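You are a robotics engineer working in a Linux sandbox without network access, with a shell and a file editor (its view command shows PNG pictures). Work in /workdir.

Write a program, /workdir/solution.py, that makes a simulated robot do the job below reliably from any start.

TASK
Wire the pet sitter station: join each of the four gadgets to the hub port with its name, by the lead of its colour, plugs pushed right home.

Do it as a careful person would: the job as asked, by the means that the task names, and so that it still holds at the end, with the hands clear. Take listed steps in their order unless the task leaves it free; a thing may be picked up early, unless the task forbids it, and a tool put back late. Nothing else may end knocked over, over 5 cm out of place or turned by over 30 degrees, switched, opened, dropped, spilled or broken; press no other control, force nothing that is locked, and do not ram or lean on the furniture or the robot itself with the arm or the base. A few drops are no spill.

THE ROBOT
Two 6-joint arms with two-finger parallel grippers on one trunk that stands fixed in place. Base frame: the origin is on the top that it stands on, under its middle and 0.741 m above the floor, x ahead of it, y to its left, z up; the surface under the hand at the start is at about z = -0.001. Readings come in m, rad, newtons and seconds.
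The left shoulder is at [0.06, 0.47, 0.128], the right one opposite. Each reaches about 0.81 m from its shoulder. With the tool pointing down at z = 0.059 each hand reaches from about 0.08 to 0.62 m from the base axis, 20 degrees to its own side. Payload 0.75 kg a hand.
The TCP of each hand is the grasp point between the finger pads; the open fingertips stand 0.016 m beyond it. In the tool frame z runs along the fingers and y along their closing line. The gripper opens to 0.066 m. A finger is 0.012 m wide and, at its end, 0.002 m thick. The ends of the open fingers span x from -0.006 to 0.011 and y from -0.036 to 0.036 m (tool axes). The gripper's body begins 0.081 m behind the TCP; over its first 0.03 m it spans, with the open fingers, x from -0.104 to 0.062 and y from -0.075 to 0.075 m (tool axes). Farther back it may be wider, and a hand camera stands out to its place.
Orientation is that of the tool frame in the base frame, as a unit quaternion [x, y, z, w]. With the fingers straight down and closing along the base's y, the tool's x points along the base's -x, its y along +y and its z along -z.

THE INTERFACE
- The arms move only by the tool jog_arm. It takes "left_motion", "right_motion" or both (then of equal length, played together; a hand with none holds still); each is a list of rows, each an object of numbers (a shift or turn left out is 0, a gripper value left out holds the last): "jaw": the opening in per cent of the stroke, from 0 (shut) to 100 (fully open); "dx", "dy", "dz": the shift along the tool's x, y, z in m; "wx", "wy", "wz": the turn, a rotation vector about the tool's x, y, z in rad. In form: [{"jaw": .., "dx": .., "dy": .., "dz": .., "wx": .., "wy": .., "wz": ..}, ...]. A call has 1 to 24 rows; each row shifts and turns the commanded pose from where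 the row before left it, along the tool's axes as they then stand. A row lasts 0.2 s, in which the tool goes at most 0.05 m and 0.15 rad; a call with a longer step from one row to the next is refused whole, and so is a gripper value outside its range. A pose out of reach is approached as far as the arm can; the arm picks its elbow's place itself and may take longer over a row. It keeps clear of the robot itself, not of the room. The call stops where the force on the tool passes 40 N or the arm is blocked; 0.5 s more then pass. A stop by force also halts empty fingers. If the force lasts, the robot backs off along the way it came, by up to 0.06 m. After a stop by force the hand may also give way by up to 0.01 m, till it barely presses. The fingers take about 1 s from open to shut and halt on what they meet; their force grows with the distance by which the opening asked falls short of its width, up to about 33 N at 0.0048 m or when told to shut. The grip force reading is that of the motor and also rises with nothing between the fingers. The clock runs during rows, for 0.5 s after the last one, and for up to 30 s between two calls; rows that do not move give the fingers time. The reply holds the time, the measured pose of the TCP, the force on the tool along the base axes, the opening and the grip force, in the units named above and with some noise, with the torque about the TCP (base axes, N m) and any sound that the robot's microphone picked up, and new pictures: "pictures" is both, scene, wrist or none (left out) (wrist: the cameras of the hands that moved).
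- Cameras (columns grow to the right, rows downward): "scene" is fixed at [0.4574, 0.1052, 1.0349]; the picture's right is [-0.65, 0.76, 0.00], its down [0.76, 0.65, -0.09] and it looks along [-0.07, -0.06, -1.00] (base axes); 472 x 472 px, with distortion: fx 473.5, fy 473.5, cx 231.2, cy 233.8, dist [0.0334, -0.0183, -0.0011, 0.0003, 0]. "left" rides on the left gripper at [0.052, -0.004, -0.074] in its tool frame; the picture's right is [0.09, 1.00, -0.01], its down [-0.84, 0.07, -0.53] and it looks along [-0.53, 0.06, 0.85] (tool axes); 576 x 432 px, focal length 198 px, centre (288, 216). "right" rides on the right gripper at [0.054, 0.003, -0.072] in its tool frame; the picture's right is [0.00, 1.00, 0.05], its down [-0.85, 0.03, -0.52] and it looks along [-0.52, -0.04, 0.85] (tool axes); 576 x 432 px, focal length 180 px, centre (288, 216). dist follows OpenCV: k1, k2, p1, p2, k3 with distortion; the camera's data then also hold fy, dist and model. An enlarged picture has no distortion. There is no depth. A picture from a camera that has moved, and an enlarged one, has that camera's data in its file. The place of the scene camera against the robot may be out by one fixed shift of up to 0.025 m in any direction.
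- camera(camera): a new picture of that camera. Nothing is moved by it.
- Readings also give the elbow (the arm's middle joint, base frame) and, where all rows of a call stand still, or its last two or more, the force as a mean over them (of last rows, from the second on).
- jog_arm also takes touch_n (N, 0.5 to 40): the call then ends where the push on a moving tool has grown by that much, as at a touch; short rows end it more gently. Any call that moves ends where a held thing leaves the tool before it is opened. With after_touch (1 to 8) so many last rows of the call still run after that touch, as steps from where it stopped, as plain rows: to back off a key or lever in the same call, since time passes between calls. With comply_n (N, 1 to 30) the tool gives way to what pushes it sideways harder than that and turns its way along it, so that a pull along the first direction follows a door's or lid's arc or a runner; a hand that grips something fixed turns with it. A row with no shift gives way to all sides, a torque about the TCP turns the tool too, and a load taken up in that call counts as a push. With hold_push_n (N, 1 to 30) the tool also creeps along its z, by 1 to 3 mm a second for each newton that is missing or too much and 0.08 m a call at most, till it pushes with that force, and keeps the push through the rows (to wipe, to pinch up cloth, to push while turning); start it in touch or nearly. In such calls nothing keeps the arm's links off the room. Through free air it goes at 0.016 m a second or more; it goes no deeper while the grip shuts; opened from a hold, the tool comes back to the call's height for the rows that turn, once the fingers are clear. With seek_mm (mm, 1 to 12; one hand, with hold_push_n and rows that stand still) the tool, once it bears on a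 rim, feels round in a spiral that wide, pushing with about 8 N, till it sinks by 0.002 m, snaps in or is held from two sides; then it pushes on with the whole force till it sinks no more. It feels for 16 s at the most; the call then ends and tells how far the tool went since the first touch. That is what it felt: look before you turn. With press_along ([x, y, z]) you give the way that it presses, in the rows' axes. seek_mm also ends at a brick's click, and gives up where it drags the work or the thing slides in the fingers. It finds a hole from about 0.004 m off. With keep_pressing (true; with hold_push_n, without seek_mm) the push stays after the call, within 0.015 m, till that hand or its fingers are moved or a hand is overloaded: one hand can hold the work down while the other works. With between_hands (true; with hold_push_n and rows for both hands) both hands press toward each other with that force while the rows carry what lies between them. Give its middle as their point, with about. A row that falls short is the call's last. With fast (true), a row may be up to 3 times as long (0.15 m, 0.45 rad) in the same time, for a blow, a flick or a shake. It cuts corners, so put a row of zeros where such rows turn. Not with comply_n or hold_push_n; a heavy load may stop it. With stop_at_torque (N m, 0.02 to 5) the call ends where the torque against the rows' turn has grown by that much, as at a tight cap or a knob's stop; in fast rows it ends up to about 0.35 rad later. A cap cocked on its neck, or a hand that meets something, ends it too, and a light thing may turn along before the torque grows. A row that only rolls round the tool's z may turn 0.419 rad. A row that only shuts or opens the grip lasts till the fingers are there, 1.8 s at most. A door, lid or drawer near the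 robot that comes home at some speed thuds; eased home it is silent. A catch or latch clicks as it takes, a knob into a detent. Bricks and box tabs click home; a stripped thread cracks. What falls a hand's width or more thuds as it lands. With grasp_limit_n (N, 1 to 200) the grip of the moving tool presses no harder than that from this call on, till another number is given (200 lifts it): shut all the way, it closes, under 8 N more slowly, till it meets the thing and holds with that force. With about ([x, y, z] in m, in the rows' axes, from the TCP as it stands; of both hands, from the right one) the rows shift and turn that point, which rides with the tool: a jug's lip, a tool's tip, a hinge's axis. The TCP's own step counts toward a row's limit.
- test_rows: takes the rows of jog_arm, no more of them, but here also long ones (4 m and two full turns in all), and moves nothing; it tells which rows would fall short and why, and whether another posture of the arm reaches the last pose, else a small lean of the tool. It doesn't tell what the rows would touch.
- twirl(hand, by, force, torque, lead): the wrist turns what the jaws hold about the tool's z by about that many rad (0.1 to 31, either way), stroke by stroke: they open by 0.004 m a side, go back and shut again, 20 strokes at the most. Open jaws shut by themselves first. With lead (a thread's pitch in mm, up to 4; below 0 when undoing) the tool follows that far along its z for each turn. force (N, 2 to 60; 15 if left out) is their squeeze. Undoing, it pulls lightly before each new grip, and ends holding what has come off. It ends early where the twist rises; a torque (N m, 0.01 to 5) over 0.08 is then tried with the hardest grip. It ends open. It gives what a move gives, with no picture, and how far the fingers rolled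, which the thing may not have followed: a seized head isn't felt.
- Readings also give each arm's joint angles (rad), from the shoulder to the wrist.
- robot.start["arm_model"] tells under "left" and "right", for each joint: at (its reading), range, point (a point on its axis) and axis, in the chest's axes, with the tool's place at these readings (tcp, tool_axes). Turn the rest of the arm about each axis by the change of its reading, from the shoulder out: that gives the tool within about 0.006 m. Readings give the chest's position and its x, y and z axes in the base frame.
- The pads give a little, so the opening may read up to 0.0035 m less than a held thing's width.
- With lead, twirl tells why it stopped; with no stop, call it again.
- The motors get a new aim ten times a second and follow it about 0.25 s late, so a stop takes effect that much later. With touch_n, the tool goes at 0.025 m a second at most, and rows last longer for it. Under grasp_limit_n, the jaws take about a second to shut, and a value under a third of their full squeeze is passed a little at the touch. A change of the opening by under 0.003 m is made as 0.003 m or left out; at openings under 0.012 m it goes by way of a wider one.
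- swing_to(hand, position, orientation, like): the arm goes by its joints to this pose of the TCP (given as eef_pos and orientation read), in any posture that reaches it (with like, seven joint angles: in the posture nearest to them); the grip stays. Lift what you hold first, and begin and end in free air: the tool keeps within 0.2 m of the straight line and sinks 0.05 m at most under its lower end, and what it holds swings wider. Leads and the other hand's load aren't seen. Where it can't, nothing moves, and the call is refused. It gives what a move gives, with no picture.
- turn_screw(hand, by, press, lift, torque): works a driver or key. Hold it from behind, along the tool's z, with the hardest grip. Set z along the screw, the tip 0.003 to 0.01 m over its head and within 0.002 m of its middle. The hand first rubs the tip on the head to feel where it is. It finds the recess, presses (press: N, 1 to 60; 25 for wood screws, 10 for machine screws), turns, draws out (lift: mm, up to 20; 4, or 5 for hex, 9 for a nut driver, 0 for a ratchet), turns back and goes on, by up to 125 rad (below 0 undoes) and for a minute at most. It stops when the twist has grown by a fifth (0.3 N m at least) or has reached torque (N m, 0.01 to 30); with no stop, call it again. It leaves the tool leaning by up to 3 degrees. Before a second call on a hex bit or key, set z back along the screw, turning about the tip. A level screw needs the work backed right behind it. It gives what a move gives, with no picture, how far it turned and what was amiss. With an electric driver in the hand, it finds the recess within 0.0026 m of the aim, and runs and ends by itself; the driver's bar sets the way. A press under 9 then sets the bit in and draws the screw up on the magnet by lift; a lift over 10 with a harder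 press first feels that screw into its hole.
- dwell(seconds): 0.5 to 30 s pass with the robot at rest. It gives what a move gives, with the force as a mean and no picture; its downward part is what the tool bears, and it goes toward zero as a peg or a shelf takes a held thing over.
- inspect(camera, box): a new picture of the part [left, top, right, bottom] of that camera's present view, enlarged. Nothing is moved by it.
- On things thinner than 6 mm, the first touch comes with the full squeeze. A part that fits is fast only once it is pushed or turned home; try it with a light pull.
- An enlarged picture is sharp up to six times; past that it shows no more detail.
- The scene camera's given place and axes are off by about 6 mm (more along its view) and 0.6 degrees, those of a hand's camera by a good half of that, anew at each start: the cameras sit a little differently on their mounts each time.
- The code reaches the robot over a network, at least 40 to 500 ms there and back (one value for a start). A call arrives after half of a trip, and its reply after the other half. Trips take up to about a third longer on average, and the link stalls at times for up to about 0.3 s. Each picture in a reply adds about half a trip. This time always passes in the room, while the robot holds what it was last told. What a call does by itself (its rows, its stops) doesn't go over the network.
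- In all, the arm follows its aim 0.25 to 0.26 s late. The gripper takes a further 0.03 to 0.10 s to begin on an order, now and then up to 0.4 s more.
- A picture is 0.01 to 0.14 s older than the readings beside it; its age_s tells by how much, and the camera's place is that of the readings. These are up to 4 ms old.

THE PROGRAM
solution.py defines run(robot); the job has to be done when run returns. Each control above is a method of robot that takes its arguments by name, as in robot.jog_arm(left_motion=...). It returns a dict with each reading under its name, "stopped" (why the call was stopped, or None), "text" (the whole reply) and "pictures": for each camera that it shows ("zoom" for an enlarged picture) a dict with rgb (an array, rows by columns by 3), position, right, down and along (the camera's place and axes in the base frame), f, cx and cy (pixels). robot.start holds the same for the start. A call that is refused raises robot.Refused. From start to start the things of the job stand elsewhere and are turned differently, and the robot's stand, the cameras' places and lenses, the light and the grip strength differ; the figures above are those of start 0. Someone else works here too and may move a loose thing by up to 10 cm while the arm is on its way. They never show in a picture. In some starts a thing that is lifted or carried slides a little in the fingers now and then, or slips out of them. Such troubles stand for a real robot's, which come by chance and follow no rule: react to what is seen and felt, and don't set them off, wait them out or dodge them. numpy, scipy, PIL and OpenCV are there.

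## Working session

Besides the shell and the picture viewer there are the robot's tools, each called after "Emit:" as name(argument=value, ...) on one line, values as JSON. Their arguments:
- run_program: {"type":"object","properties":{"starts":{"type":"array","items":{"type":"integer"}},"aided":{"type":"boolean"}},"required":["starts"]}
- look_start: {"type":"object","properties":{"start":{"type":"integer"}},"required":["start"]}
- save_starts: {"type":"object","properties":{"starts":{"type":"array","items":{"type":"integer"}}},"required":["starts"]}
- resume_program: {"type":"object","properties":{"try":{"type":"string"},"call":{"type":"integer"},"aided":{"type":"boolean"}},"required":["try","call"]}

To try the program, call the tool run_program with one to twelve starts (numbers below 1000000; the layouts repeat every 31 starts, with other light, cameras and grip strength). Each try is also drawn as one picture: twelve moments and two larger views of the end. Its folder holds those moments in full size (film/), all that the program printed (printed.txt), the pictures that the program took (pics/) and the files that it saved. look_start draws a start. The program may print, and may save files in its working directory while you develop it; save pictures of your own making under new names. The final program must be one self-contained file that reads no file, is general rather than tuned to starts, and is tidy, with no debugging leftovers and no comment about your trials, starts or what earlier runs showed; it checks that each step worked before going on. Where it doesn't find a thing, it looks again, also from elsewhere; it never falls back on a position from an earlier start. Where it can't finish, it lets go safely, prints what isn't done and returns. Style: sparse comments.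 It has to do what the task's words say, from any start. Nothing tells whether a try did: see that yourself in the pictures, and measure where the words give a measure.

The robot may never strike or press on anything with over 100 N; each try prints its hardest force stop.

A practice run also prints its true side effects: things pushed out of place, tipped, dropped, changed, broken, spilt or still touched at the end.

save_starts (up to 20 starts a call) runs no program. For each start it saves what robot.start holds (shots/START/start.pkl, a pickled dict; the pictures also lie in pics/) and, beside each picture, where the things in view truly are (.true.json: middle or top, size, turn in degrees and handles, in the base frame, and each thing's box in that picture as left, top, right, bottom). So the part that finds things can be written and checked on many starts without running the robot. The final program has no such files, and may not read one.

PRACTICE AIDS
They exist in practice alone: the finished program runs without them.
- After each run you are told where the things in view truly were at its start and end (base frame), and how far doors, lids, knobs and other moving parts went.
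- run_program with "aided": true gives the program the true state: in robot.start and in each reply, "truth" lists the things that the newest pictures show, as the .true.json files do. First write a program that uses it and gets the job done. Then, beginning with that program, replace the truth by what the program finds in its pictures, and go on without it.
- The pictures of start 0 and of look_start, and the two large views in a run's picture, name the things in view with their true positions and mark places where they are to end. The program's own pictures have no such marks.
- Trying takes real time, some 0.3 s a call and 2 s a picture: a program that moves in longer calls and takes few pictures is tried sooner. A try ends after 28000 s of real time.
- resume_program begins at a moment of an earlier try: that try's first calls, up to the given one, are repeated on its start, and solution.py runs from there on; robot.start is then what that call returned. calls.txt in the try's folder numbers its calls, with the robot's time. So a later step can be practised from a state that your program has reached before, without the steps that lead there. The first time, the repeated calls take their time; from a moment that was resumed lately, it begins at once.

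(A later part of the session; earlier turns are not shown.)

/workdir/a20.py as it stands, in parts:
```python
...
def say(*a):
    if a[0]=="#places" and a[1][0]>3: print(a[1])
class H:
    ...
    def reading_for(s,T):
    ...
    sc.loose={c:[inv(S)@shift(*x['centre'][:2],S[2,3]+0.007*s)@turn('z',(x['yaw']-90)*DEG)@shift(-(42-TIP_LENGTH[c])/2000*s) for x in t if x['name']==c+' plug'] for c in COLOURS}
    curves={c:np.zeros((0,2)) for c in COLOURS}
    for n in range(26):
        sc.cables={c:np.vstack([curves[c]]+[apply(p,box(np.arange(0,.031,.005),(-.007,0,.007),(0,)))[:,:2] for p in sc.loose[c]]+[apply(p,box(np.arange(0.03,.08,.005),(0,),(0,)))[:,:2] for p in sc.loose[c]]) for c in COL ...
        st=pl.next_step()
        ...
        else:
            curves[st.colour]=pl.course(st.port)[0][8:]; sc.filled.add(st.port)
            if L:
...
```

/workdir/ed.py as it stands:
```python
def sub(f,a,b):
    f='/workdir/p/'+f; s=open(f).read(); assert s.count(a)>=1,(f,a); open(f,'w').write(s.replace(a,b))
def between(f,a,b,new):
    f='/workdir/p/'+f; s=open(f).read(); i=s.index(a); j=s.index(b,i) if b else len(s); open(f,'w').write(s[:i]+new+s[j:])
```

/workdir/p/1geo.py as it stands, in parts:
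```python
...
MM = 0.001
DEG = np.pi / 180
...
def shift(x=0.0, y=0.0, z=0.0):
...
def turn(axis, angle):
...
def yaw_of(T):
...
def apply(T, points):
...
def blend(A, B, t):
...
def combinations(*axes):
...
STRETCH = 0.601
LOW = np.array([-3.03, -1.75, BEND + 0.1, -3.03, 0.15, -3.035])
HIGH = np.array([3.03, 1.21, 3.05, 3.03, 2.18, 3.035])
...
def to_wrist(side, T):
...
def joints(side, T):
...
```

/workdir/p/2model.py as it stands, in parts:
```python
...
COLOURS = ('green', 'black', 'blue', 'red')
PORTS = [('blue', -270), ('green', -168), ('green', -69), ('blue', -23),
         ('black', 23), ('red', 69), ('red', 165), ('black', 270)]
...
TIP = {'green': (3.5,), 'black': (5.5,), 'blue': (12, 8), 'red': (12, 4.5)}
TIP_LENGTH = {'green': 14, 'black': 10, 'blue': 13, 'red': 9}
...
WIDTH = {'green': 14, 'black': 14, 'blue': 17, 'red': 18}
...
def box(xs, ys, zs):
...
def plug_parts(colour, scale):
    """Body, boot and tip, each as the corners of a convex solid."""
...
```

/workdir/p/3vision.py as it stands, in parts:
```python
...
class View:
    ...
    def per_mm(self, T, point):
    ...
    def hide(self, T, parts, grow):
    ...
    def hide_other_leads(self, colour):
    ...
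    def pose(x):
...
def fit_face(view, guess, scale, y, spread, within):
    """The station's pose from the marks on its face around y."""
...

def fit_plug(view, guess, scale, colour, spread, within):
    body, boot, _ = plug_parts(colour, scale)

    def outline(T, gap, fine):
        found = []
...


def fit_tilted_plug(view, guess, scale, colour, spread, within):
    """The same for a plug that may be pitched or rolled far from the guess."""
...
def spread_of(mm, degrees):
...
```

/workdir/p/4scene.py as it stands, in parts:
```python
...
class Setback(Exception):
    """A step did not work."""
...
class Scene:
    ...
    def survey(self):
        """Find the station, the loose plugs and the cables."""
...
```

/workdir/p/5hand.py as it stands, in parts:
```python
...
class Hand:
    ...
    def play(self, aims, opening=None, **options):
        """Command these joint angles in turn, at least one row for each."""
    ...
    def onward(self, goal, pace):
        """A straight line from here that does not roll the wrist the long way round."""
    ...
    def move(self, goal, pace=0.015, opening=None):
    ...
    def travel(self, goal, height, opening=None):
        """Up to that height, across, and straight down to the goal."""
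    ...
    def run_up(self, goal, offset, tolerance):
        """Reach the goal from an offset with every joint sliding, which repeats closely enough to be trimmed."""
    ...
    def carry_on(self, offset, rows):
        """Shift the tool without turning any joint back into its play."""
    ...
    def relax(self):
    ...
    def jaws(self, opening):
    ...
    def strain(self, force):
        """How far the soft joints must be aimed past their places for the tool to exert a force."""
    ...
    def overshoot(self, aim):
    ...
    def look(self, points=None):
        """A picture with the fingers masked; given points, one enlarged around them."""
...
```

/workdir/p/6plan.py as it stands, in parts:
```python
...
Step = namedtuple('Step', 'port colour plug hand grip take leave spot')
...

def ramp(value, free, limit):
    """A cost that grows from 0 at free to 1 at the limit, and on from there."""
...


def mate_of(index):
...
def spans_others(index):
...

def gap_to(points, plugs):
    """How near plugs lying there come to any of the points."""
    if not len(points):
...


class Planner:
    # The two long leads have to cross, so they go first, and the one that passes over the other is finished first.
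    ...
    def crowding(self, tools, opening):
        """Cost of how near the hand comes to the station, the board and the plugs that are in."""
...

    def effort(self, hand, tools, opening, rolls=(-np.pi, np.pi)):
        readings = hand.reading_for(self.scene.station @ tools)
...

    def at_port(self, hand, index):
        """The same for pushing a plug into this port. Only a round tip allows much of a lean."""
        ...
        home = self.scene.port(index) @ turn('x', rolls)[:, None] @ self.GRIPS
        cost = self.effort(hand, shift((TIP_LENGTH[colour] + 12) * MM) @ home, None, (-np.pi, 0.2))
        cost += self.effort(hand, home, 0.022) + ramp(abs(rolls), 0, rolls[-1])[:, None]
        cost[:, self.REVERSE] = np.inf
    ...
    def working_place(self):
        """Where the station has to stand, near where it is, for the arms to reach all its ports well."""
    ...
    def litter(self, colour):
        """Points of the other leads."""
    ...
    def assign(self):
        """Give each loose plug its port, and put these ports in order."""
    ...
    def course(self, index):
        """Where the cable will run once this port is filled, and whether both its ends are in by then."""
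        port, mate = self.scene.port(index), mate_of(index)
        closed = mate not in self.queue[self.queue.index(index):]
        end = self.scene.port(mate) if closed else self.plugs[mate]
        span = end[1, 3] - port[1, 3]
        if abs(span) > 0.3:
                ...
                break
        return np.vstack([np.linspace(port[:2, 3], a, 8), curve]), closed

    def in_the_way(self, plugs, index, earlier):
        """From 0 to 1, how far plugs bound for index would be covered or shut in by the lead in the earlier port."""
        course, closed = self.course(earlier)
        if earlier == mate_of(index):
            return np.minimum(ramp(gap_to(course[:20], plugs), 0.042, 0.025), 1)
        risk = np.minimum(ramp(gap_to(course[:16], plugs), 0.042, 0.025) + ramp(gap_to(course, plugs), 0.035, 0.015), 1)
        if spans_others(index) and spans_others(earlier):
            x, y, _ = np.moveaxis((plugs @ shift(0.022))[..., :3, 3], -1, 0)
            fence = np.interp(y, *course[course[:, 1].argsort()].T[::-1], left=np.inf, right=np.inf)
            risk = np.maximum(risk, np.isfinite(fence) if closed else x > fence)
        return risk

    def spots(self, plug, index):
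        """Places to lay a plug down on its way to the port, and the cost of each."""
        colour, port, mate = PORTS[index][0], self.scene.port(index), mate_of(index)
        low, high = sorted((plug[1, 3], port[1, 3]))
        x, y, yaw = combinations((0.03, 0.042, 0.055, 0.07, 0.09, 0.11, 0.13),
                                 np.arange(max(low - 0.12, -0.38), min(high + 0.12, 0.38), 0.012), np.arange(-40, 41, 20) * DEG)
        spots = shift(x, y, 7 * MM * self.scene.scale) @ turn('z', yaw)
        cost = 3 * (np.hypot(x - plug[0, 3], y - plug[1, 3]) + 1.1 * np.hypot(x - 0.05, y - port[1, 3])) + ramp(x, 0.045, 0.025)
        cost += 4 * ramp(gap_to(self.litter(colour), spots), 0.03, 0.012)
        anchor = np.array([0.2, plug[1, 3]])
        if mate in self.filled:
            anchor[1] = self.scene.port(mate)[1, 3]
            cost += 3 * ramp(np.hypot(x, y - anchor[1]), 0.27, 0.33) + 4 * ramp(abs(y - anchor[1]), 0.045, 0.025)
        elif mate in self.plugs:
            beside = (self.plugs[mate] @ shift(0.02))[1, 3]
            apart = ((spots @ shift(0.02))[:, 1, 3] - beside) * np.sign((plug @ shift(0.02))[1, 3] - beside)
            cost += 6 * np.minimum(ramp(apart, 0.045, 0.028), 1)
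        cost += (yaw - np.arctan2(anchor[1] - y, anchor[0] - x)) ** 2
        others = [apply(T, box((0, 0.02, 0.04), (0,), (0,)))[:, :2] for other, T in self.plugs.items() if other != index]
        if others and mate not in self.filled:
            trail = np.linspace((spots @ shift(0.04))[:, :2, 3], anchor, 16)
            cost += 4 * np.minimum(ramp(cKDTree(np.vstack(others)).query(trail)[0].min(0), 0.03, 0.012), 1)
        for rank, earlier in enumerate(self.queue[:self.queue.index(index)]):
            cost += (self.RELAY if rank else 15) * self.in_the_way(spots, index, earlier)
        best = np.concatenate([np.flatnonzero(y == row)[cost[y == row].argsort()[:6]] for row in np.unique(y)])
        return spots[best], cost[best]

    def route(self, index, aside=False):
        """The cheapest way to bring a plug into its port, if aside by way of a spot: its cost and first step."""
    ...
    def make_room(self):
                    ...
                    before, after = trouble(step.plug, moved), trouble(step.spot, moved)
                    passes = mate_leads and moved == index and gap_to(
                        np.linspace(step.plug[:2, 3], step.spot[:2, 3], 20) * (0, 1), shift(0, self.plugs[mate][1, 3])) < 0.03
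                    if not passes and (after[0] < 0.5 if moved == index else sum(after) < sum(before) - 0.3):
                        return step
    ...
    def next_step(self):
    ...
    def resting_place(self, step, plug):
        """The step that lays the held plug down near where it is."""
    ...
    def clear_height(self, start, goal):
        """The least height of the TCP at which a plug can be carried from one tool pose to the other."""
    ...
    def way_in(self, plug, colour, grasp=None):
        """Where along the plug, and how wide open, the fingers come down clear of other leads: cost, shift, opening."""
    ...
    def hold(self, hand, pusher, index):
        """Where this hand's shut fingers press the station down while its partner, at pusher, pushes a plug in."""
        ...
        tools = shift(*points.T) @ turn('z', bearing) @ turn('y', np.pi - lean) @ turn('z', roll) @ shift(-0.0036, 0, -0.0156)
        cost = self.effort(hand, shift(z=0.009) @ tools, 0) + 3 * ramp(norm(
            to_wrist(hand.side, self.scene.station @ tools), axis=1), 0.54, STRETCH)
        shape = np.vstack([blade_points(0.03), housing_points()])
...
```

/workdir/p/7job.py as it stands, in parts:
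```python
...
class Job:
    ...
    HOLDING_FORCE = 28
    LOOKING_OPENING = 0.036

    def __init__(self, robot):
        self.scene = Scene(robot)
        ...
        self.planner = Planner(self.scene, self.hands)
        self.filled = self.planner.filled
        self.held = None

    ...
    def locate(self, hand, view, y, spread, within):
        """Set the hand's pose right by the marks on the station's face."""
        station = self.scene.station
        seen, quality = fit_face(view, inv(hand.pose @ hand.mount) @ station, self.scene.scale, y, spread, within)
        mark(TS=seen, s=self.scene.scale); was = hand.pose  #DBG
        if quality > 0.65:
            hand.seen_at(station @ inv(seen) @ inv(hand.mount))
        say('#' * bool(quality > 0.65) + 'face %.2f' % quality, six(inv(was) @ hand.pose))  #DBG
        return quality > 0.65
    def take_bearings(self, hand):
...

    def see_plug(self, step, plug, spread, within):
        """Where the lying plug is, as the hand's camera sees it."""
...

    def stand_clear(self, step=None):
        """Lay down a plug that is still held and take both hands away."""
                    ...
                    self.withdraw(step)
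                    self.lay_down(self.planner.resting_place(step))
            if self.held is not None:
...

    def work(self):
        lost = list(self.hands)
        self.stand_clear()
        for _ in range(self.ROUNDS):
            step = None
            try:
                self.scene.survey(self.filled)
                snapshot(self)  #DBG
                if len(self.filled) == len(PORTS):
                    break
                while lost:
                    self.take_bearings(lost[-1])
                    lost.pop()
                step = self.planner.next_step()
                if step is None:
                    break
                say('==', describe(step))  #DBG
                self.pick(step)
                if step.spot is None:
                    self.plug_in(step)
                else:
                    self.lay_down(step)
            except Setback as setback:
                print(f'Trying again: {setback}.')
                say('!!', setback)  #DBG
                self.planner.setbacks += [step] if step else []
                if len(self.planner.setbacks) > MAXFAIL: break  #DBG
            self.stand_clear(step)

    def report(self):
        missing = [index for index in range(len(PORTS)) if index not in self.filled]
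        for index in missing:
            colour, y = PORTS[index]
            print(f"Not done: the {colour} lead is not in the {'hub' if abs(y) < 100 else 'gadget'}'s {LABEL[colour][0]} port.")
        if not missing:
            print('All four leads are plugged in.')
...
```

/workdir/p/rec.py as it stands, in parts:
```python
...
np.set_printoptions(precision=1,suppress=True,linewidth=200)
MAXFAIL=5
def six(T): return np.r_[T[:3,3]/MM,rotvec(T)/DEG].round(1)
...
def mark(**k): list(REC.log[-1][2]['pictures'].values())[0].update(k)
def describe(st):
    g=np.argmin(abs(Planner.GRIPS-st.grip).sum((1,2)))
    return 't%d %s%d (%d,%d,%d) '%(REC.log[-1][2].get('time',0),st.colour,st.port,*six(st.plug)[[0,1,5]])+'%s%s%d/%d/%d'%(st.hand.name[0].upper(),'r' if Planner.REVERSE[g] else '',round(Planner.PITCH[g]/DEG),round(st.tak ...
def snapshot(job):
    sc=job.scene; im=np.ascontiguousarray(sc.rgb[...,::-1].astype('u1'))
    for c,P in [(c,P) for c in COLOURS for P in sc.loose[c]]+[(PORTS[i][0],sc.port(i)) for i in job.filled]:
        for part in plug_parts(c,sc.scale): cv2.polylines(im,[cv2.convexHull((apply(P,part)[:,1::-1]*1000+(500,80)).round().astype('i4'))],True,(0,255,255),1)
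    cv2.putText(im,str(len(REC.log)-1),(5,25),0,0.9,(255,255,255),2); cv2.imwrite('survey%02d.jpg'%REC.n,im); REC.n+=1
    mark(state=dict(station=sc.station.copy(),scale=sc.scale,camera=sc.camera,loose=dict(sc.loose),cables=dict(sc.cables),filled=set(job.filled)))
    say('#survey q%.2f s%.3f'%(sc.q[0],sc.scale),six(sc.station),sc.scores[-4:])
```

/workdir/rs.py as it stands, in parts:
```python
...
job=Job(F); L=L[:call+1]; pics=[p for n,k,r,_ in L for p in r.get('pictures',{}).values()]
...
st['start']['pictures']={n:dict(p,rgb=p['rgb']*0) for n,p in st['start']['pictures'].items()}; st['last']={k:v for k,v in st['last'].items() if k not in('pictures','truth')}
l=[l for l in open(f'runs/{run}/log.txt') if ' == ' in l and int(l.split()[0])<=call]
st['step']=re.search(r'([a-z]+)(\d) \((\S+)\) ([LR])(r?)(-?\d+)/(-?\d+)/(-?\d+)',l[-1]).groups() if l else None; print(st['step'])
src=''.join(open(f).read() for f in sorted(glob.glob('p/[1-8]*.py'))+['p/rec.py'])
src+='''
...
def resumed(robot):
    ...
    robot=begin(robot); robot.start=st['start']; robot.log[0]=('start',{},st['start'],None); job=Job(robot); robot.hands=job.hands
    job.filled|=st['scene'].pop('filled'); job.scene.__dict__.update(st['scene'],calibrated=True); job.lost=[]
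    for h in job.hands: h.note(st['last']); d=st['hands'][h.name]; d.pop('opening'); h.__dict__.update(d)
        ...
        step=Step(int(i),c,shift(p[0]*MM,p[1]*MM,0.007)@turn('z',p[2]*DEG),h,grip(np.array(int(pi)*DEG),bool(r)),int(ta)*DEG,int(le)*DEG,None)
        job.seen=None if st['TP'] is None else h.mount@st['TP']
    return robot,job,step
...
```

```bash
cd /workdir && python3 - <<'E'
from ed import *
f='6plan.py'
between(f,"def gap_to(","class Planner",'''def gap_to(points, others):
    """How near each set of others comes to any of the points, seen from above."""
    if not len(points):
        return np.ones(others.shape[:-2])
    return cKDTree(points[:, :2]).query(others[..., :2])[0].min(-1)


def body_of(plugs):
    return apply(plugs, box((-0.003, 0.012, 0.026), (0,), (0,)))


def way(start, end):
    return np.linspace(start, end, 50, axis=-2)


''')
between(f,"    def in_the_way(","    def route(",'''    def in_the_way(self, plugs, index, earlier):
        """From 0 to 1, how far plugs bound for index would be covered or shut in by the lead in the earlier port."""
        course, body = self.course(earlier), body_of(plugs)
        risk = ramp(gap_to(course[:16], body), 0.042, 0.025)
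        if earlier != mate_of(index):
            risk += ramp(gap_to(course, body), 0.03, 0.012)
            if spans_others(index) and spans_others(earlier):
                risk += gap_to(course, way(body[..., 2, :], body_of(self.scene.port(index))[2])) < 0.008
        return np.minimum(risk, 1)

    def spots(self, plug, index):
        """Places to lay a plug down on its way to the port, and the cost of each."""
        colour, port, mate = PORTS[index][0], self.scene.port(index), mate_of(index)
        before = self.queue[:self.queue.index(index)]
        low, high = sorted((plug[1, 3], port[1, 3]))
        x, y, yaw = combinations((0.03, 0.042, 0.055, 0.07, 0.09, 0.11, 0.13),
                                 np.arange(max(low - 0.12, -0.38), min(high + 0.12, 0.38), 0.012), np.arange(-80, 81, 20) * DEG)
        spots = shift(x, y, 7 * MM * self.scene.scale) @ turn('z', yaw)
        body, here = body_of(spots), body_of(plug)[2]
        cost = 3 * (np.hypot(x - plug[0, 3], y - plug[1, 3]) + 1.1 * np.hypot(x - 0.05, y - port[1, 3])) + ramp(x, 0.045, 0.025)
        cost += 4 * ramp(gap_to(self.litter(colour), body), 0.03, 0.012)
        for other in set(COLOURS) - {colour}:
            crossed = gap_to(self.scene.cables[other], way(here, body[:, 2])) < 0.005
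            cost += crossed * (4 if any(PORTS[earlier][0] == other for earlier in before) else 0.5)
        anchor = np.array([0.2, here[1], 0])
        if mate in self.filled:
            anchor[1] = self.scene.port(mate)[1, 3]
            cost += 3 * ramp(np.hypot(x, y - anchor[1]), 0.27, 0.33) + 4 * ramp(abs(body[:, 2, 1] - anchor[1]), 0.045, 0.025)
            beside = anchor[1]
        else:
            beside = body_of(self.plugs[mate])[2, 1] if mate in self.plugs else 1
            for other, lying in self.plugs.items():
                if other != index:
                    cost += 4 * np.minimum(ramp(gap_to(body_of(lying), way(body[:, 2], anchor)), 0.035, 0.015), 1)
        cost += 6 * np.minimum(ramp((body[:, 2, 1] - beside) * np.sign(here[1] - beside), 0.045, 0.028), 1)
        cost += (yaw - np.arctan2(anchor[1] - y, anchor[0] - x)) ** 2
        for rank, earlier in enumerate(before):
            cost += (self.RELAY if rank else 15) * self.in_the_way(spots, index, earlier)
        kinds = np.unique(np.c_[y, yaw], axis=0, return_inverse=True)[1].ravel()
        best = np.flatnonzero(cost < np.minimum(cost.min() + 9, [cost[kinds == kind].min() + 1.5 for kind in kinds]))
        best = best[cost[best].argsort()[:900]]
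        return spots[best], cost[best]

''')
sub(f,'''"""Where the cable will run once this port is filled, and whether both its ends are in by then."""''','''"""Where the cable will run once this port is filled."""''')
sub(f,'''        closed = mate not in self.queue[self.queue.index(index):]
        end = self.scene.port(mate) if closed else self.plugs[mate]
''','''        end = self.plugs[mate] if mate in self.queue[self.queue.index(index):] else self.scene.port(mate)
''')
sub(f,"curve]), closed","curve])")
between(f,"                    passes = mate_leads","                    if not passes","""                    passes = mate_leads and moved == index and gap_to(
                        way(step.plug[:2, 3], step.spot[:2, 3]) * (0, 1), body_of(self.plugs[mate]) * (0, 1, 0)) < 0.025
""")
sub(f,'''        kinds = np.unique(np.c_[y, yaw], axis=0, return_inverse=True)[1].ravel()
        best = np.flatnonzero(cost < np.minimum(cost.min() + 9, [cost[kinds == kind].min() + 1.5 for kind in kinds]))
        best = best[cost[best].argsort()[:900]]
''','''        best = cost.argsort()[:1200]
''')
s=open('a20.py').read()
s=s.replace("[apply(p,box(np.arange(0.03,.08,.005),(0,),(0,)))[:,:2] for p in sc.loose[c]]","[way(apply(p,(0.042,0,0))[:2],(0.22,mid[c])) for p in sc.loose[c] if len(sc.loose[c])==2]").replace("    curves={","    mid={c:np.mean([p[1,3] for p in sc.loose[c]]) for c in COLOURS}\n    curves={").replace("course(st.port)[0]","course(st.port)").replace('a[1][0]>3','a[1][0]>99')
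open('a20.py','w').write(s)
E
(python3 a20.py 25 16 4 0 14 11 > v/o1 &  python3 a20.py 19 27 29 8 2 > v/o2; wait); cat v/o1 v/o2
```

```text
25 97s 8 9 shift0 7L-24/ 0L-8/>(42,-73,40) 4L-16/ 3L-4/ 1R-16/ 0R-20z-10/ 2R-4x-18/ 5L-8/ 6L-4x18/
16 63s 8 12 shift0 3L-4/>(70,73,40) 7L-8/x5 0L-12/>(42,-80,40) 3L-8/>(55,-34,40) 4L-8/ 3L-8/ 1R-16/ 0R-20/ 2R-12/ 5L-8/ 6Lr-4/>(55,149,0) 6L-8/
4 70s 8 10 shift0 7L-8/x5 0L-8/>(42,-73,40) 4L-24/ 3L-4/ 1R-16/ 0R-8z-10/ 2R-8z-10/ 5L-20/ 6Lr-4/>(55,143,0) 6L-8/
0 55s 8 10 shift0 7L-8/x5 0L-4/x-10>(30,-56,0) 4L-28/x-10 3L-8/x-1 1Rr-16/>(55,-188,-20) 1R-16/ 0R-8x10/ 2R-4/x5 5L-16/ 6L-16z10/
14 52s 8 13 shift0 3L-4/>(90,74,40) 0L-4/>(30,-61,0) 5L-20/>(70,112,40) 7L-8x-10/ 3L-4/>(70,-33,40) 4L-20/ 3L-4/ 1R-16/ 0R-8/ 2R-4/ 5L-4/ 6Lr-4/>(55,143,-20) 6L-4/
11 46s 8 12 shift0 3Lr-4/>(70,74,20) 5L-8/>(70,126,40) 7L-4x-10/ 0L-4/x-10>(30,-66,0) 3L-8/>(55,-34,40) 4L-28/x-5 3L-8/x0 1R-12/x5 0R-4x10/ 2R-20/x30 5L-4/ 6L-8/
19 59s 8 15 shift90 3L8/>(42,-22,20) 7Rr28z10/>(90,-163,80) 7L-36x-10/x15 4L-24x-10/x-20 3L0/ 1Rr-4/>(42,-320,-20) 1R-12/x30 0Lr32z-10/z10>(90,-116,-80) 0R-36z-10/>(55,-272,-60) 0R-8/x1 2Rr32/z10>(55,-104,60) 2L-12x-10/x-20 5L-8/ 6Lr-4x-10/>(55,149,0) 6L-8/
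27 44s 8 14 shift90 3Lr-4/>(55,-33,40) 5L-4/>(70,88,20) 7Rr36/>(90,-172,80) 7L-36z10/x5 4L-28/x-10 3L-4/ 1Rr16/>(42,-356,-20) 1R-12/x30 0Lr24/z-10>(55,-49,-80) 0R-8x18/x0 2Rr24/>(70,-128,60) 2L-16x-10/x-15 5L-4/ 6L-8/
29 73s 8 13 shift-45 0Rr32z10/>(130,-200,0) 7R12/>(30,22,20) 7L-4x-18/ 0R-4/>(110,-116,-40) 4Rr4x-10/>(30,-24,20) 4R0/x15 3Lr0/x-10>(30,61,20) 3R12x10/ 1R-16/ 0R-8/ 2R-4z-10/ 5L4/x-4 6L-4/
8 78s 8 17 shift90 0Lr0/>(42,-80,40) 3L4/>(55,-22,20) 5L-4/>(55,80,20) 6Lr-4/>(55,174,40) 7L8x-10/>(55,41,0) 7L-8/x10 4L-12/ 3L-8/ 1Rr4/>(42,-356,0) 1R-8/x30 0L-36/x-10>(90,-248,80) 0Rr24/>(55,-344,0) 0R-4/x0 2Rr28/>(90,-236,80) 2L-36x-10/x-30 5L-8/ 6L-8/
2 78s 8 13 shift0 5L-4/>(70,136,20) 7L0x-10/ 0L12/x-10>(42,-22,-20) 0R12/>(110,-142,-40) 3L4/x-10>(30,-33,20) 4L-36x-10/x-30 3R4z-10/x1 1R-16/ 0R-4/ 2R-4z-10/x5 5L-4/ 6Lr-4/>(55,141,-20) 6L-4/
```

```bash
cd /workdir && python3 - <<'E'
from ed import *
f='6plan.py'
between(f,"    def effort(","    def at_port",'''    def effort(self, hand, tools, rolls=(-np.pi, np.pi)):
        """Cost of how near the arm comes to its limits."""
        readings = hand.reading_for(self.scene.station @ tools)
        q = joints(hand.side, readings)
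        stretch = norm(to_wrist(hand.side, readings), axis=-1)
        margin = (np.minimum(q - LOW, HIGH - q) * (1, 4, 4, 1, 1, 0.6)).min(-1)
        able = (stretch < STRETCH + 0.004) & (margin > 0.04) & (q[..., 5] > rolls[0]) & (q[..., 5] < rolls[1])
        return np.where(able, 1.5 * ramp(stretch, 0.575, STRETCH) + 2 * ramp(margin, 0.2, 0.04), np.inf)

    def on_board(self, hand, plugs):
        """For plugs lying there, the cost of each grip and the lean that goes with it."""
        tools = plugs[:, None, None] @ (self.LEANS[:, None] @ self.GRIPS)
        cost = self.effort(hand, tools, (np.where(self.REVERSE, -2, -np.pi), np.where(self.REVERSE, np.pi, 0.2)))
        cost += (ramp(abs(self.ROLL), 0, 8 * DEG) + ramp(abs(self.YAW), 0, 12 * DEG))[:, None]
        cost += ramp(abs(self.PITCH + 4 * DEG), 0, 35 * DEG) + 0.5 * self.REVERSE
        if len(plugs) > 1:
            cost[cost > cost.min(1, keepdims=True)] = np.inf
        able = np.isfinite(cost)
        if able.any():
            cost[able] += np.concatenate([self.crowding(part, 0.034) for part in np.array_split(tools[able], able.sum() // 500 + 1)])
        return cost.min(1), self.LEANS[cost.argmin(1)]

''')
sub(f,"@ home, None, (-np.pi, 0.2))","@ home, (-np.pi, 0.2))")
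sub(f,"cost += self.effort(hand, home, 0.022) +","cost += self.effort(hand, home) + self.crowding(home, 0.022) +")
sub(f,"cost = self.effort(hand, shift(z=0.009) @ tools, 0) + 3 * ramp(norm(\n            to_wrist(hand.side, self.scene.station @ tools), axis=1), 0.54, STRETCH)",
"cost = self.effort(hand, tools) + self.crowding(shift(z=0.009) @ tools, 0)\n        cost += 3 * ramp(norm(to_wrist(hand.side, self.scene.station @ tools), axis=1), 0.54, STRETCH)")
sub(f,"cost += (yaw - np.arctan2(anchor[1] - y, anchor[0] - x)) ** 2","bend = abs(yaw - np.arctan2(anchor[1] - y, anchor[0] - x))\n        cost += bend ** 2 + 2 * ramp(bend, 45 * DEG, 80 * DEG)")
sub(f,"[:1200]","[:800]")
open('p/6plan.py','a').write('''
    def shove(self, place):
        """The push that best brings the station toward a place: its length, the hand, the tool's pose and its way."""
        sides = [(-32, -302, 90), (-42, 312, -90), (0, -296, 180), (0, 302, 180), (-64, -270, 0), (-84, 270, 0)]
        pushes = []
        for x, y, bearing in sides:
            touch = shift(x * MM * self.scene.scale, y * MM * self.scene.scale, 0.028) @ turn('z', bearing * DEG)
            pushes.append(((inv(self.scene.station @ touch) @ place @ touch)[0, 3], touch))
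        length, touch = max(pushes, key=lambda push: push[0])
        hand = self.hands[int(touch[1, 3] < 0)]
        lean, roll = combinations(np.array([25, 35, 45]) * DEG, np.arange(12) * 30 * DEG)
        tools = touch @ turn('y', np.pi - lean) @ turn('z', roll) @ shift(-0.0036, 0, -0.0156)
        cost = self.crowding(shift(*-0.012 * touch[:3, 0]) @ tools, 0) + lean + 2 * abs(np.sin(roll))
        cost += sum(self.effort(hand, shift(*along * touch[:3, 0]) @ tools) for along in (-0.025, length + 0.03))
        return length, hand, tools[cost.argmin()], touch[:3, 0]
''')

f='7job.py'
sub(f,"self.filled = self.planner.filled\n        self.held = None","self.filled = self.scene.filled\n        self.held = self.home = self.place = None\n        self.lost = list(self.hands)")
sub(f,"    LOOKING_OPENING = 0.036\n","    LOOKING_OPENING = 0.036\n    OVERSHOOT = 0.074\n")
sub(f,'''        station = self.scene.station
        seen, quality = fit_face(view, inv(hand.pose @ hand.mount) @ station,''','''        station = self.scene.station
        guess = inv(hand.pose @ hand.mount) @ station
        for index in self.filled:
            if (guess @ self.scene.port(index) @ shift(0.042))[2, 3] > 0.04:
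                view.hide(guess @ self.scene.port(index), plug_parts(PORTS[index][0], self.scene.scale), view.focal / 80)
        seen, quality = fit_face(view, guess,''')
between(f,"    def see_plug","    def stand_clear",'''    def slide_station(self, place, tolerance):
        """Give the station one push toward a place, unless it stands near enough."""
        length, hand, tool, direction = self.planner.shove(place)
        if length < tolerance:
            return False
        tool, direction = self.scene.station @ tool, self.scene.station[:3, :3] @ direction
        say('== shove %d' % (length / MM), hand.name, direction)  #DBG
        hand.travel(shift(*-0.025 * direction) @ tool, self.height(0.18), 0)
        free = hand.force
        for _ in range(int(length / 0.012) + 12):
            error = tool[:3, 3] + (length - 0.004) * direction - hand.pose[:3, 3]
            say('#shove', error / MM, hand.force - free)  #DBG
            if error @ direction < 0.002 or norm(hand.force - free) > 25 or hand.overshoot(hand.aim) > 0.06:
                break
            hand.carry_on(0.5 * (error - direction * (error @ direction)) + direction * min(error @ direction, 0.012), 2)
        hand.relax()
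        hand.move(shift(*-0.025 * direction) @ hand.pose, 0.008)
        return True

    def see_plug(self, step, plug, fitting, spread, within):
        """Where the lying plug is, as the hand's camera sees it."""
        hand = step.hand
        view = hand.look(apply(plug, box((-15 - within, 45 + within), (-12 - within, 12 + within), (0,)) * MM))
        view.hide_other_leads(step.colour)
        camera = hand.pose @ hand.mount
        seen, quality = fitting(view, inv(camera) @ plug, self.scene.scale, step.colour, spread, within)
        mark(TP=seen, col=step.colour, s=self.scene.scale); d = six(inv(plug) @ camera @ seen); say('#' * bool(quality > 0.7 and abs(d).max() < 10) + 'plug %.2f' % quality, d.round())  #DBG
        if quality < 0.5:
            raise Setback(f'the {step.colour} plug is not where it was')
        return camera @ seen

    def see_held(self, step):
        """Check that the plug is in the fingers, and note how."""
        hand = step.hand
        view = hand.look(apply(hand.pose @ self.held, box((-22, 52), (-20, 20), (0,)) * MM))
        seen, quality = fit_tilted_plug(view, inv(hand.mount) @ self.held, self.scene.scale, step.colour,
                                        spread_of((4, 1, 2), (5, 6, 2)), 10, (0,))
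        mark(TP=seen, col=step.colour, s=self.scene.scale); say('held %.2f' % quality, six(shift(-0.023) @ step.grip @ hand.mount @ seen @ shift(0.023)).round(), self.gripped)  #DBG
        if quality < 0.5 or hand.opening < 0.008:
            raise Setback(f'the {step.colour} plug does not show in the fingers')
        self.held = hand.mount @ seen

    def pick(self, step):
        hand, plug = step.hand, self.scene.station @ step.plug
        grasp, width = step.take @ step.grip, WIDTH[step.colour] * MM * self.scene.scale
        _, along, opening = self.planner.way_in(step.plug, step.colour, grasp)
        hand.travel(shift(z=0.04) @ plug @ grasp, self.height(0.17), self.LOOKING_OPENING)
        located = self.locate(hand, hand.look(), step.plug[1, 3], spread_of(5, 2), 14)
        seen = self.see_plug(step, plug, fit_tilted_plug, spread_of((7, 7, 4 if located else 6), (4, 4, 6)), 18)
        hand.move(shift(z=0.02) @ levelled(seen) @ grasp, 0.007)
        seen = self.see_plug(step, seen, fit_plug, spread_of(3, 4), 6)
        raised = levelled(seen)[2, 3] - plug[2, 3]
        plug = levelled(seen)
        hand.play([hand.aim], opening)
        hand.run_up(shift(z=0.016) @ plug @ shift(along) @ grasp, (0, 0, 0.008), 0.0015)
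        hand.carry_on((0, 0, (plug @ grasp - hand.pose)[2, 3]), 4)
        if along or abs(step.take[2, 1]) > 0.1:
            hand.jaws(width + 0.01)
        for _ in range(3):
            error = (inv(plug) @ hand.pose @ inv(grasp) @ shift(0.023))[:3, 3] - (0.023, 0, 0)
            say('#at', error / MM, hand.force)  #DBG
            if (abs(error) < (0.002, 0.003, 0.0015)).all():
                break
            hand.move(plug @ grasp, 0.005)
        hand.jaws(0)
        self.held = inv(step.grip)
        self.gripped = 'in %d/%d w%+.1f up%d%s' % (along / MM, opening / MM, (hand.opening - width) / MM, raised / MM, '' if located else '?') + str((error / MM).round())  #DBG
        if not -0.006 < hand.opening - width < 0.0015:
            hand.look(); say(self.gripped)  #DBG
            self.release(step)
            raise Setback(f'no clean grip on the {step.colour} plug')
        if abs(seen[2, 0]) > np.sin(8 * DEG):
            hand.move(shift(z=-max(raised, 0) - 0.004) @ plug @ grasp, 0.005)
        hand.move(shift(z=0.025) @ plug @ grasp, 0.008)
        self.see_held(step)

    def carry(self, step, goal):
        """Take the held plug there, low and in short stretches, stopping if its lead catches."""
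        hand, station = step.hand, self.scene.station
        height = self.planner.clear_height(inv(station) @ hand.pose, inv(station) @ goal)
        start, end = [shift(z=max(self.height(height) - T[2, 3], 0)) @ T for T in (hand.pose, goal)]
        count = int(norm((end - start)[:3, 3]) / 0.06) + 1
        trail = []  #DBG
        for stop in [blend(start, end, t) for t in np.linspace(0, 1, count + 1)] + [goal]:
            hand.move(stop)
            trail.append('%d/%d' % (norm((hand.pose - stop)[:3, 3]) / MM, norm(hand.force[:2])))  #DBG
            if hand.opening < 0.008:
                raise Setback(f'the {step.colour} plug slipped out')
            if norm((hand.pose - stop)[:3, 3]) > 0.022:
                raise Setback(f'the {step.colour} lead caught')
        say('#carry %d' % (height / MM), *trail)  #DBG

    def release(self, step):
        self.held = None
        step.hand.jaws(WIDTH[step.colour] * MM + 0.012)
        step.hand.move(shift(z=0.04) @ step.hand.pose, 0.01)

    def lay_down(self, step):
        hand, goal = step.hand, self.scene.station @ step.spot @ step.leave @ step.grip
        self.carry(step, shift(z=0.025) @ goal)
        self.locate(hand, hand.look(), step.spot[1, 3], spread_of(5, 2), 14)
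        hand.move(shift(z=0.012) @ goal, 0.006)
        hand.move(goal, 0.005)
        say('laid', six(inv(goal) @ hand.pose).round(), hand.force.round())  #DBG
        self.release(step)

    def steady_station(self, step):
        """The other hand presses the station down, or it would slide away from the plug."""
        hand = step.hand.partner
        goal = self.scene.station @ self.planner.hold(hand, self.scene.port(step.port) @ step.leave @ step.grip, step.port)
        hand.travel(shift(z=0.02) @ goal, self.height(0.18), 0)
        free = hand.force
        for _ in range(12):
            hand.carry_on((0, 0, -0.007), 1)
            if hand.force[2] - free[2] > 7:
                break
        else:
            raise Setback("the station's top is not where it was")
        self.press_down(hand)
        say('#held down', (hand.pose - goal)[:3, 3] / MM, hand.force)  #DBG

    def press_down(self, hand):
        for _ in range(3):
            if hand.force[2] < self.HOLDING_FORCE - 4:
                hand.play([hand.aim + hand.strain(0.8 * (hand.force - (0, 0, self.HOLDING_FORCE)))] * 3)

    def tip_of(self, step):
        return self.held @ shift(-TIP_LENGTH[step.colour] * MM * self.scene.scale)

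    def see_tip(self, step, within=6):
        """The pose of the held plug's tip in the port's frame, from one picture of both."""
        hand, scale, port = step.hand, self.scene.scale, self.scene.station @ self.scene.port(step.port)
        margin = 14 + within
        view = hand.look(np.vstack([apply(port, box((0,), (-margin, margin), (-margin, margin + 7)) * MM),
                                    apply(hand.pose @ self.held, box((0, 44), (-10, 10), (0,)) * MM)]))
        seen, quality = fit_tilted_plug(view, inv(hand.mount) @ self.held, scale, step.colour,
                                        spread_of((3, 1, 3), (2, 5, 2)), within, (0,))
        mark(TP=seen, col=step.colour, s=self.scene.scale); self.quality = quality  #DBG
        if quality < 0.45 or hand.opening < 0.008:
            raise Setback(f'the {step.colour} plug does not show in the fingers')
        self.held = hand.mount @ seen
        view.hide(seen, plug_parts(step.colour, scale), view.per_mm(seen, np.zeros(3)))
        if not self.locate(hand, view, PORTS[step.port][1] * MM * scale, spread_of(within / 3, (within / 8) ** 2), within + 2):
            raise Setback('the port does not show')
        return inv(port) @ hand.pose @ self.tip_of(step)

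    def facing(self, step, place, pitch=0, yaw=0):
        """The tool's pose that holds the plug straight, or so much askew, with its tip at a place in the port's frame."""
        tip = self.scene.port(step.port) @ shift(*place) @ turn('y', pitch) @ turn('z', yaw) @ step.leave
        return self.scene.station @ tip @ inv(self.tip_of(step))

    def line_up(self, step, aim):
        """Bring the tip just in front of the hole, aim (y, z) off its middle."""
        hand, axes = step.hand, self.scene.station[:3, :3]
        hand.move(self.facing(step, np.r_[0.009, aim]), 0.005)
        self.see_tip(step)
        for _ in range(4):
            hand.run_up(self.facing(step, np.r_[0.003, aim]), 0.006 * axes[:, 0], 0.0005)
            tip = self.see_tip(step)
            say('#line %.2f' % self.quality, six(tip), six(step.grip @ self.held))  #DBG
            if norm(tip[1:3, 3] - aim) < 0.0006:
                break
        say(' line%d %.2f' % (_, self.quality), six(tip), '%d' % (norm(to_wrist(hand.side, hand.read)) / MM))  #DBG
        return tip

    def push(self, step, tip):
        """Push ever harder, rocking the plug so that it cannot jam, till it snaps home. Returns whether it did."""
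        hand, axes = step.hand, self.scene.station[:3, :3]
        length = TIP_LENGTH[step.colour] * MM * self.scene.scale
        free, line = hand.force, hand.pose @ self.tip_of(step)
        hand.carry_on(-(tip[0, 3] + 0.004) * axes[:, 0], 4)
        tip, snapped = self.see_tip(step), False
        trail = ['%.1f,%.1f,%.1f' % tuple(tip[:3, 3] / MM)]  #DBG
        for force in (4, 7, 10, 13, 16, 19, 22, 25, 28, 31):
            drift = (hand.pose @ self.tip_of(step) - line)[:3, 3] @ axes
            wanted = free + axes @ np.r_[force, np.clip(1500 * drift[1:], -4, 4)]
            full = hand.aim + hand.strain(0.9 * (hand.force - wanted)) - hand.angles
            # The robot takes a lasting overshoot of 0.08 m for a blocked arm; more is given only for a moment.
            share = min(self.OVERSHOOT / hand.overshoot(hand.angles + full), 1)
            aims = [hand.angles + share * full] * 3
            if force > 7:
                rocking = np.array([(0, 0), (-2.5, 0), (-2.5, 1.5), (0, 1.5), (2.5, 0), (2.5, -1.5), (0, -1.5), (-1, 0), (0, 0)]) * DEG
                aims = [hand.onward(self.facing(step, tip[:3, 3], *askew), 1)[-1] + share * full for askew in rocking]
            heard = [hand.play([(hand.aim + aims[0]) / 2] + aims + aims[-1:] * 2).get('heard')]
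            if share < 1 and 'snap' not in str(heard):
                heard.append(hand.play([hand.aim + (1 - share) * full, hand.aim, hand.aim]).get('heard'))
            snapped |= 'snap' in str(heard)
            tip = self.see_tip(step)
            trail.append('%d%s:%.1f' % (force, 'p' * (len(heard) > 1), tip[0, 3] / MM) + '*' * snapped)  #DBG
            say('#push', force, six(tip), (hand.force - free) @ axes, '%d' % (hand.overshoot(hand.aim) / MM), heard)  #DBG
            home = tip[0, 3] + length < (0.0025 if snapped else 0.0005 if force >= 25 else -1)
            if home or force >= 13 and tip[0, 3] > -0.002 or norm(tip[1:3, 3]) > 0.004:
                break
        say(' push', ' '.join(trail), home)  #DBG
        hand.relax()
        return home

    def plug_in(self, step):
        hand = step.hand
        tools = inv(self.scene.station) @ np.stack([self.facing(step, (x, 0, 0)) for x in (0.004, -TIP_LENGTH[step.colour] * MM)])
        if (self.planner.effort(hand, tools) + self.planner.crowding(tools, 0.018)).max() > 8:
            raise Setback(f'the {step.colour} plug sits askew in the fingers')
        self.carry(step, self.facing(step, (0.025, 0, 0.003)))
        self.see_tip(step, 14)
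        self.steady_station(step)
        for aim in np.array([(0, 0), (0, -1), (0, 1), (0, 0)]) * MM:
            self.see_tip(step)
            if self.push(step, self.line_up(step, aim)):
                self.filled.add(step.port)
                return self.release(step)
            self.withdraw(step)
        raise Setback(f'the {step.colour} plug does not go in')

    def withdraw(self, step):
        hand = step.hand
        for _ in range(5):
            gap = (inv(self.scene.station @ self.scene.port(step.port)) @ hand.pose @ self.tip_of(step))[:3, 3]
            if gap[0] > 0.004 or norm(gap[1:]) > 0.02:
                break
            if not np.array_equal(hand.partner.aim, hand.PARK):
                self.press_down(hand.partner)
            hand.carry_on((0.012 - gap[0]) * self.scene.station[:3, 0], 4)
            if _: say('withdraw', gap / MM)  #DBG

''')
sub(f,"self.lay_down(self.planner.resting_place(step))","self.lay_down(self.planner.resting_place(step, inv(self.scene.station) @ step.hand.pose @ self.held))")
between(f,"    def work(","    def report",'''    def work(self):
        self.stand_clear()
        shoves = 0
        for _ in range(self.ROUNDS):
            step = None
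            try:
                self.scene.survey()
                snapshot(self)  #DBG
                while self.lost:
                    self.take_bearings(self.lost[-1])
                    self.lost.pop()
                if self.home is None:
                    self.home, self.place = self.scene.station, self.planner.working_place()
                if len(self.filled) == len(PORTS):
                    self.place = self.home
                if shoves < 12 and self.slide_station(self.place, 0.012 if len(self.filled) % len(PORTS) == 0 else 0.025):
                    shoves += 1
                else:
                    step = self.planner.next_step()
                    if step is None:
                        break
                    say('==', describe(step))  #DBG
                    self.pick(step)
                    if step.spot is None:
                        self.plug_in(step)
                    else:
                        self.lay_down(step)
            except Setback as setback:
                print(f'Trying again: {setback}.')
                say('!!', setback)  #DBG
                self.planner.setbacks += [step] if step else []
                if len(self.planner.setbacks) > MAXFAIL: break  #DBG
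            self.stand_clear(step)

''')
sub('3vision.py','''colour, spread, within):
    """The same for a plug that may be pitched or rolled far from the guess."""
    rolls = (0, -30, 30) if len(TIP[colour]) == 1 else (0, -30, 30, 90, -60, 60)''','''colour, spread, within, rolls=(0, -30, 30, 90, -60, 60)):
    """The same for a plug that may be pitched or rolled far from the guess."""
    rolls = rolls[:3] if len(TIP[colour]) == 1 else rolls''')
sub('6plan.py','def ramp(','''def levelled(plug):
    return shift(*apply(plug, (0.021, 0, 0))) @ turn('z', yaw_of(plug)) @ shift(-0.021)


def ramp(''')
between('rec.py',"def describe","def snapshot",'''def describe(st):
    REC.step=st
    g=np.argmin(abs(Planner.GRIPS-st.grip).sum((1,2))); f=lambda T:''.join('%s%d'%(c,v) for c,v in zip('xz',six(T)[[3,5]]) if abs(v)>0.5)
    REC.log[-1][2]['step']=dict(st._asdict(),hand=st.hand.name)
    return '%s%d (%d,%d,%d) '%(st.colour,st.port,*six(st.plug)[[0,1,5]])+'%s%s%d%s/%s'%(st.hand.name[0].upper(),'r' if Planner.REVERSE[g] else '',round(Planner.PITCH[g]/DEG),f(st.take),f(st.leave))+('' if st.spot is None else '>(%d,%d,%d)'%tuple(six(st.spot)[[0,1,5]]))
''')
sub('rec.py',"filled=set(job.filled)))","filled=set(job.filled),home=job.home,place=job.place))")
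sub('rec.py','MAXFAIL=5','MAXFAIL=3')
s=open('rs.py').read()
i=s.index("l=[l for l"); j=s.index("src=''.join")
s=s[:i]+"st['step']=([r['step'] for n,k,r,_ in L if 'step' in r] or [None])[-1]\n"+s[j:]
s=s.replace("job.filled|=","job.home=st['scene'].pop('home'); job.place=st['scene'].pop('place'); job.filled|=")
i=s.index("        c,i,p,n"); j=s.index("        job.seen=")
s=s[:i]+"        h=job.hands[st['step']['hand']=='right']; step=Step(**dict(st['step'],hand=h)); job.planner.assign()\n"+s[j:]
open('rs.py','w').write(s)
E
./mk; python3 a20.py 27 3
```

```text
built
27 13s 8 15 shift90 3Lr-4/>(55,-33,40) 5L-4/>(70,88,20) 7Rr36/>(90,-172,80) 7L-36z10/x5 4L-28/x-10 3L-4/ 1Rr16/>(42,-356,-20) 1R-12/x30 0Lr28/x-10>(110,-85,20) 0Rr36z10/>(70,-325,0) 0R-4/ 2Rr8/>(55,-332,0) 2R12/x15 5L-4/ 6L-8/
3 11s 8 10 shift0 5L-12/>(130,257,20) 7L-4x-10/ 0L-4/x-10>(30,-64,0) 4L-28/x-10 3L-4x10/ 1R-16/x5 0R-4x10/ 2R-4z-10/x10 5L-4/ 6L-12/
```

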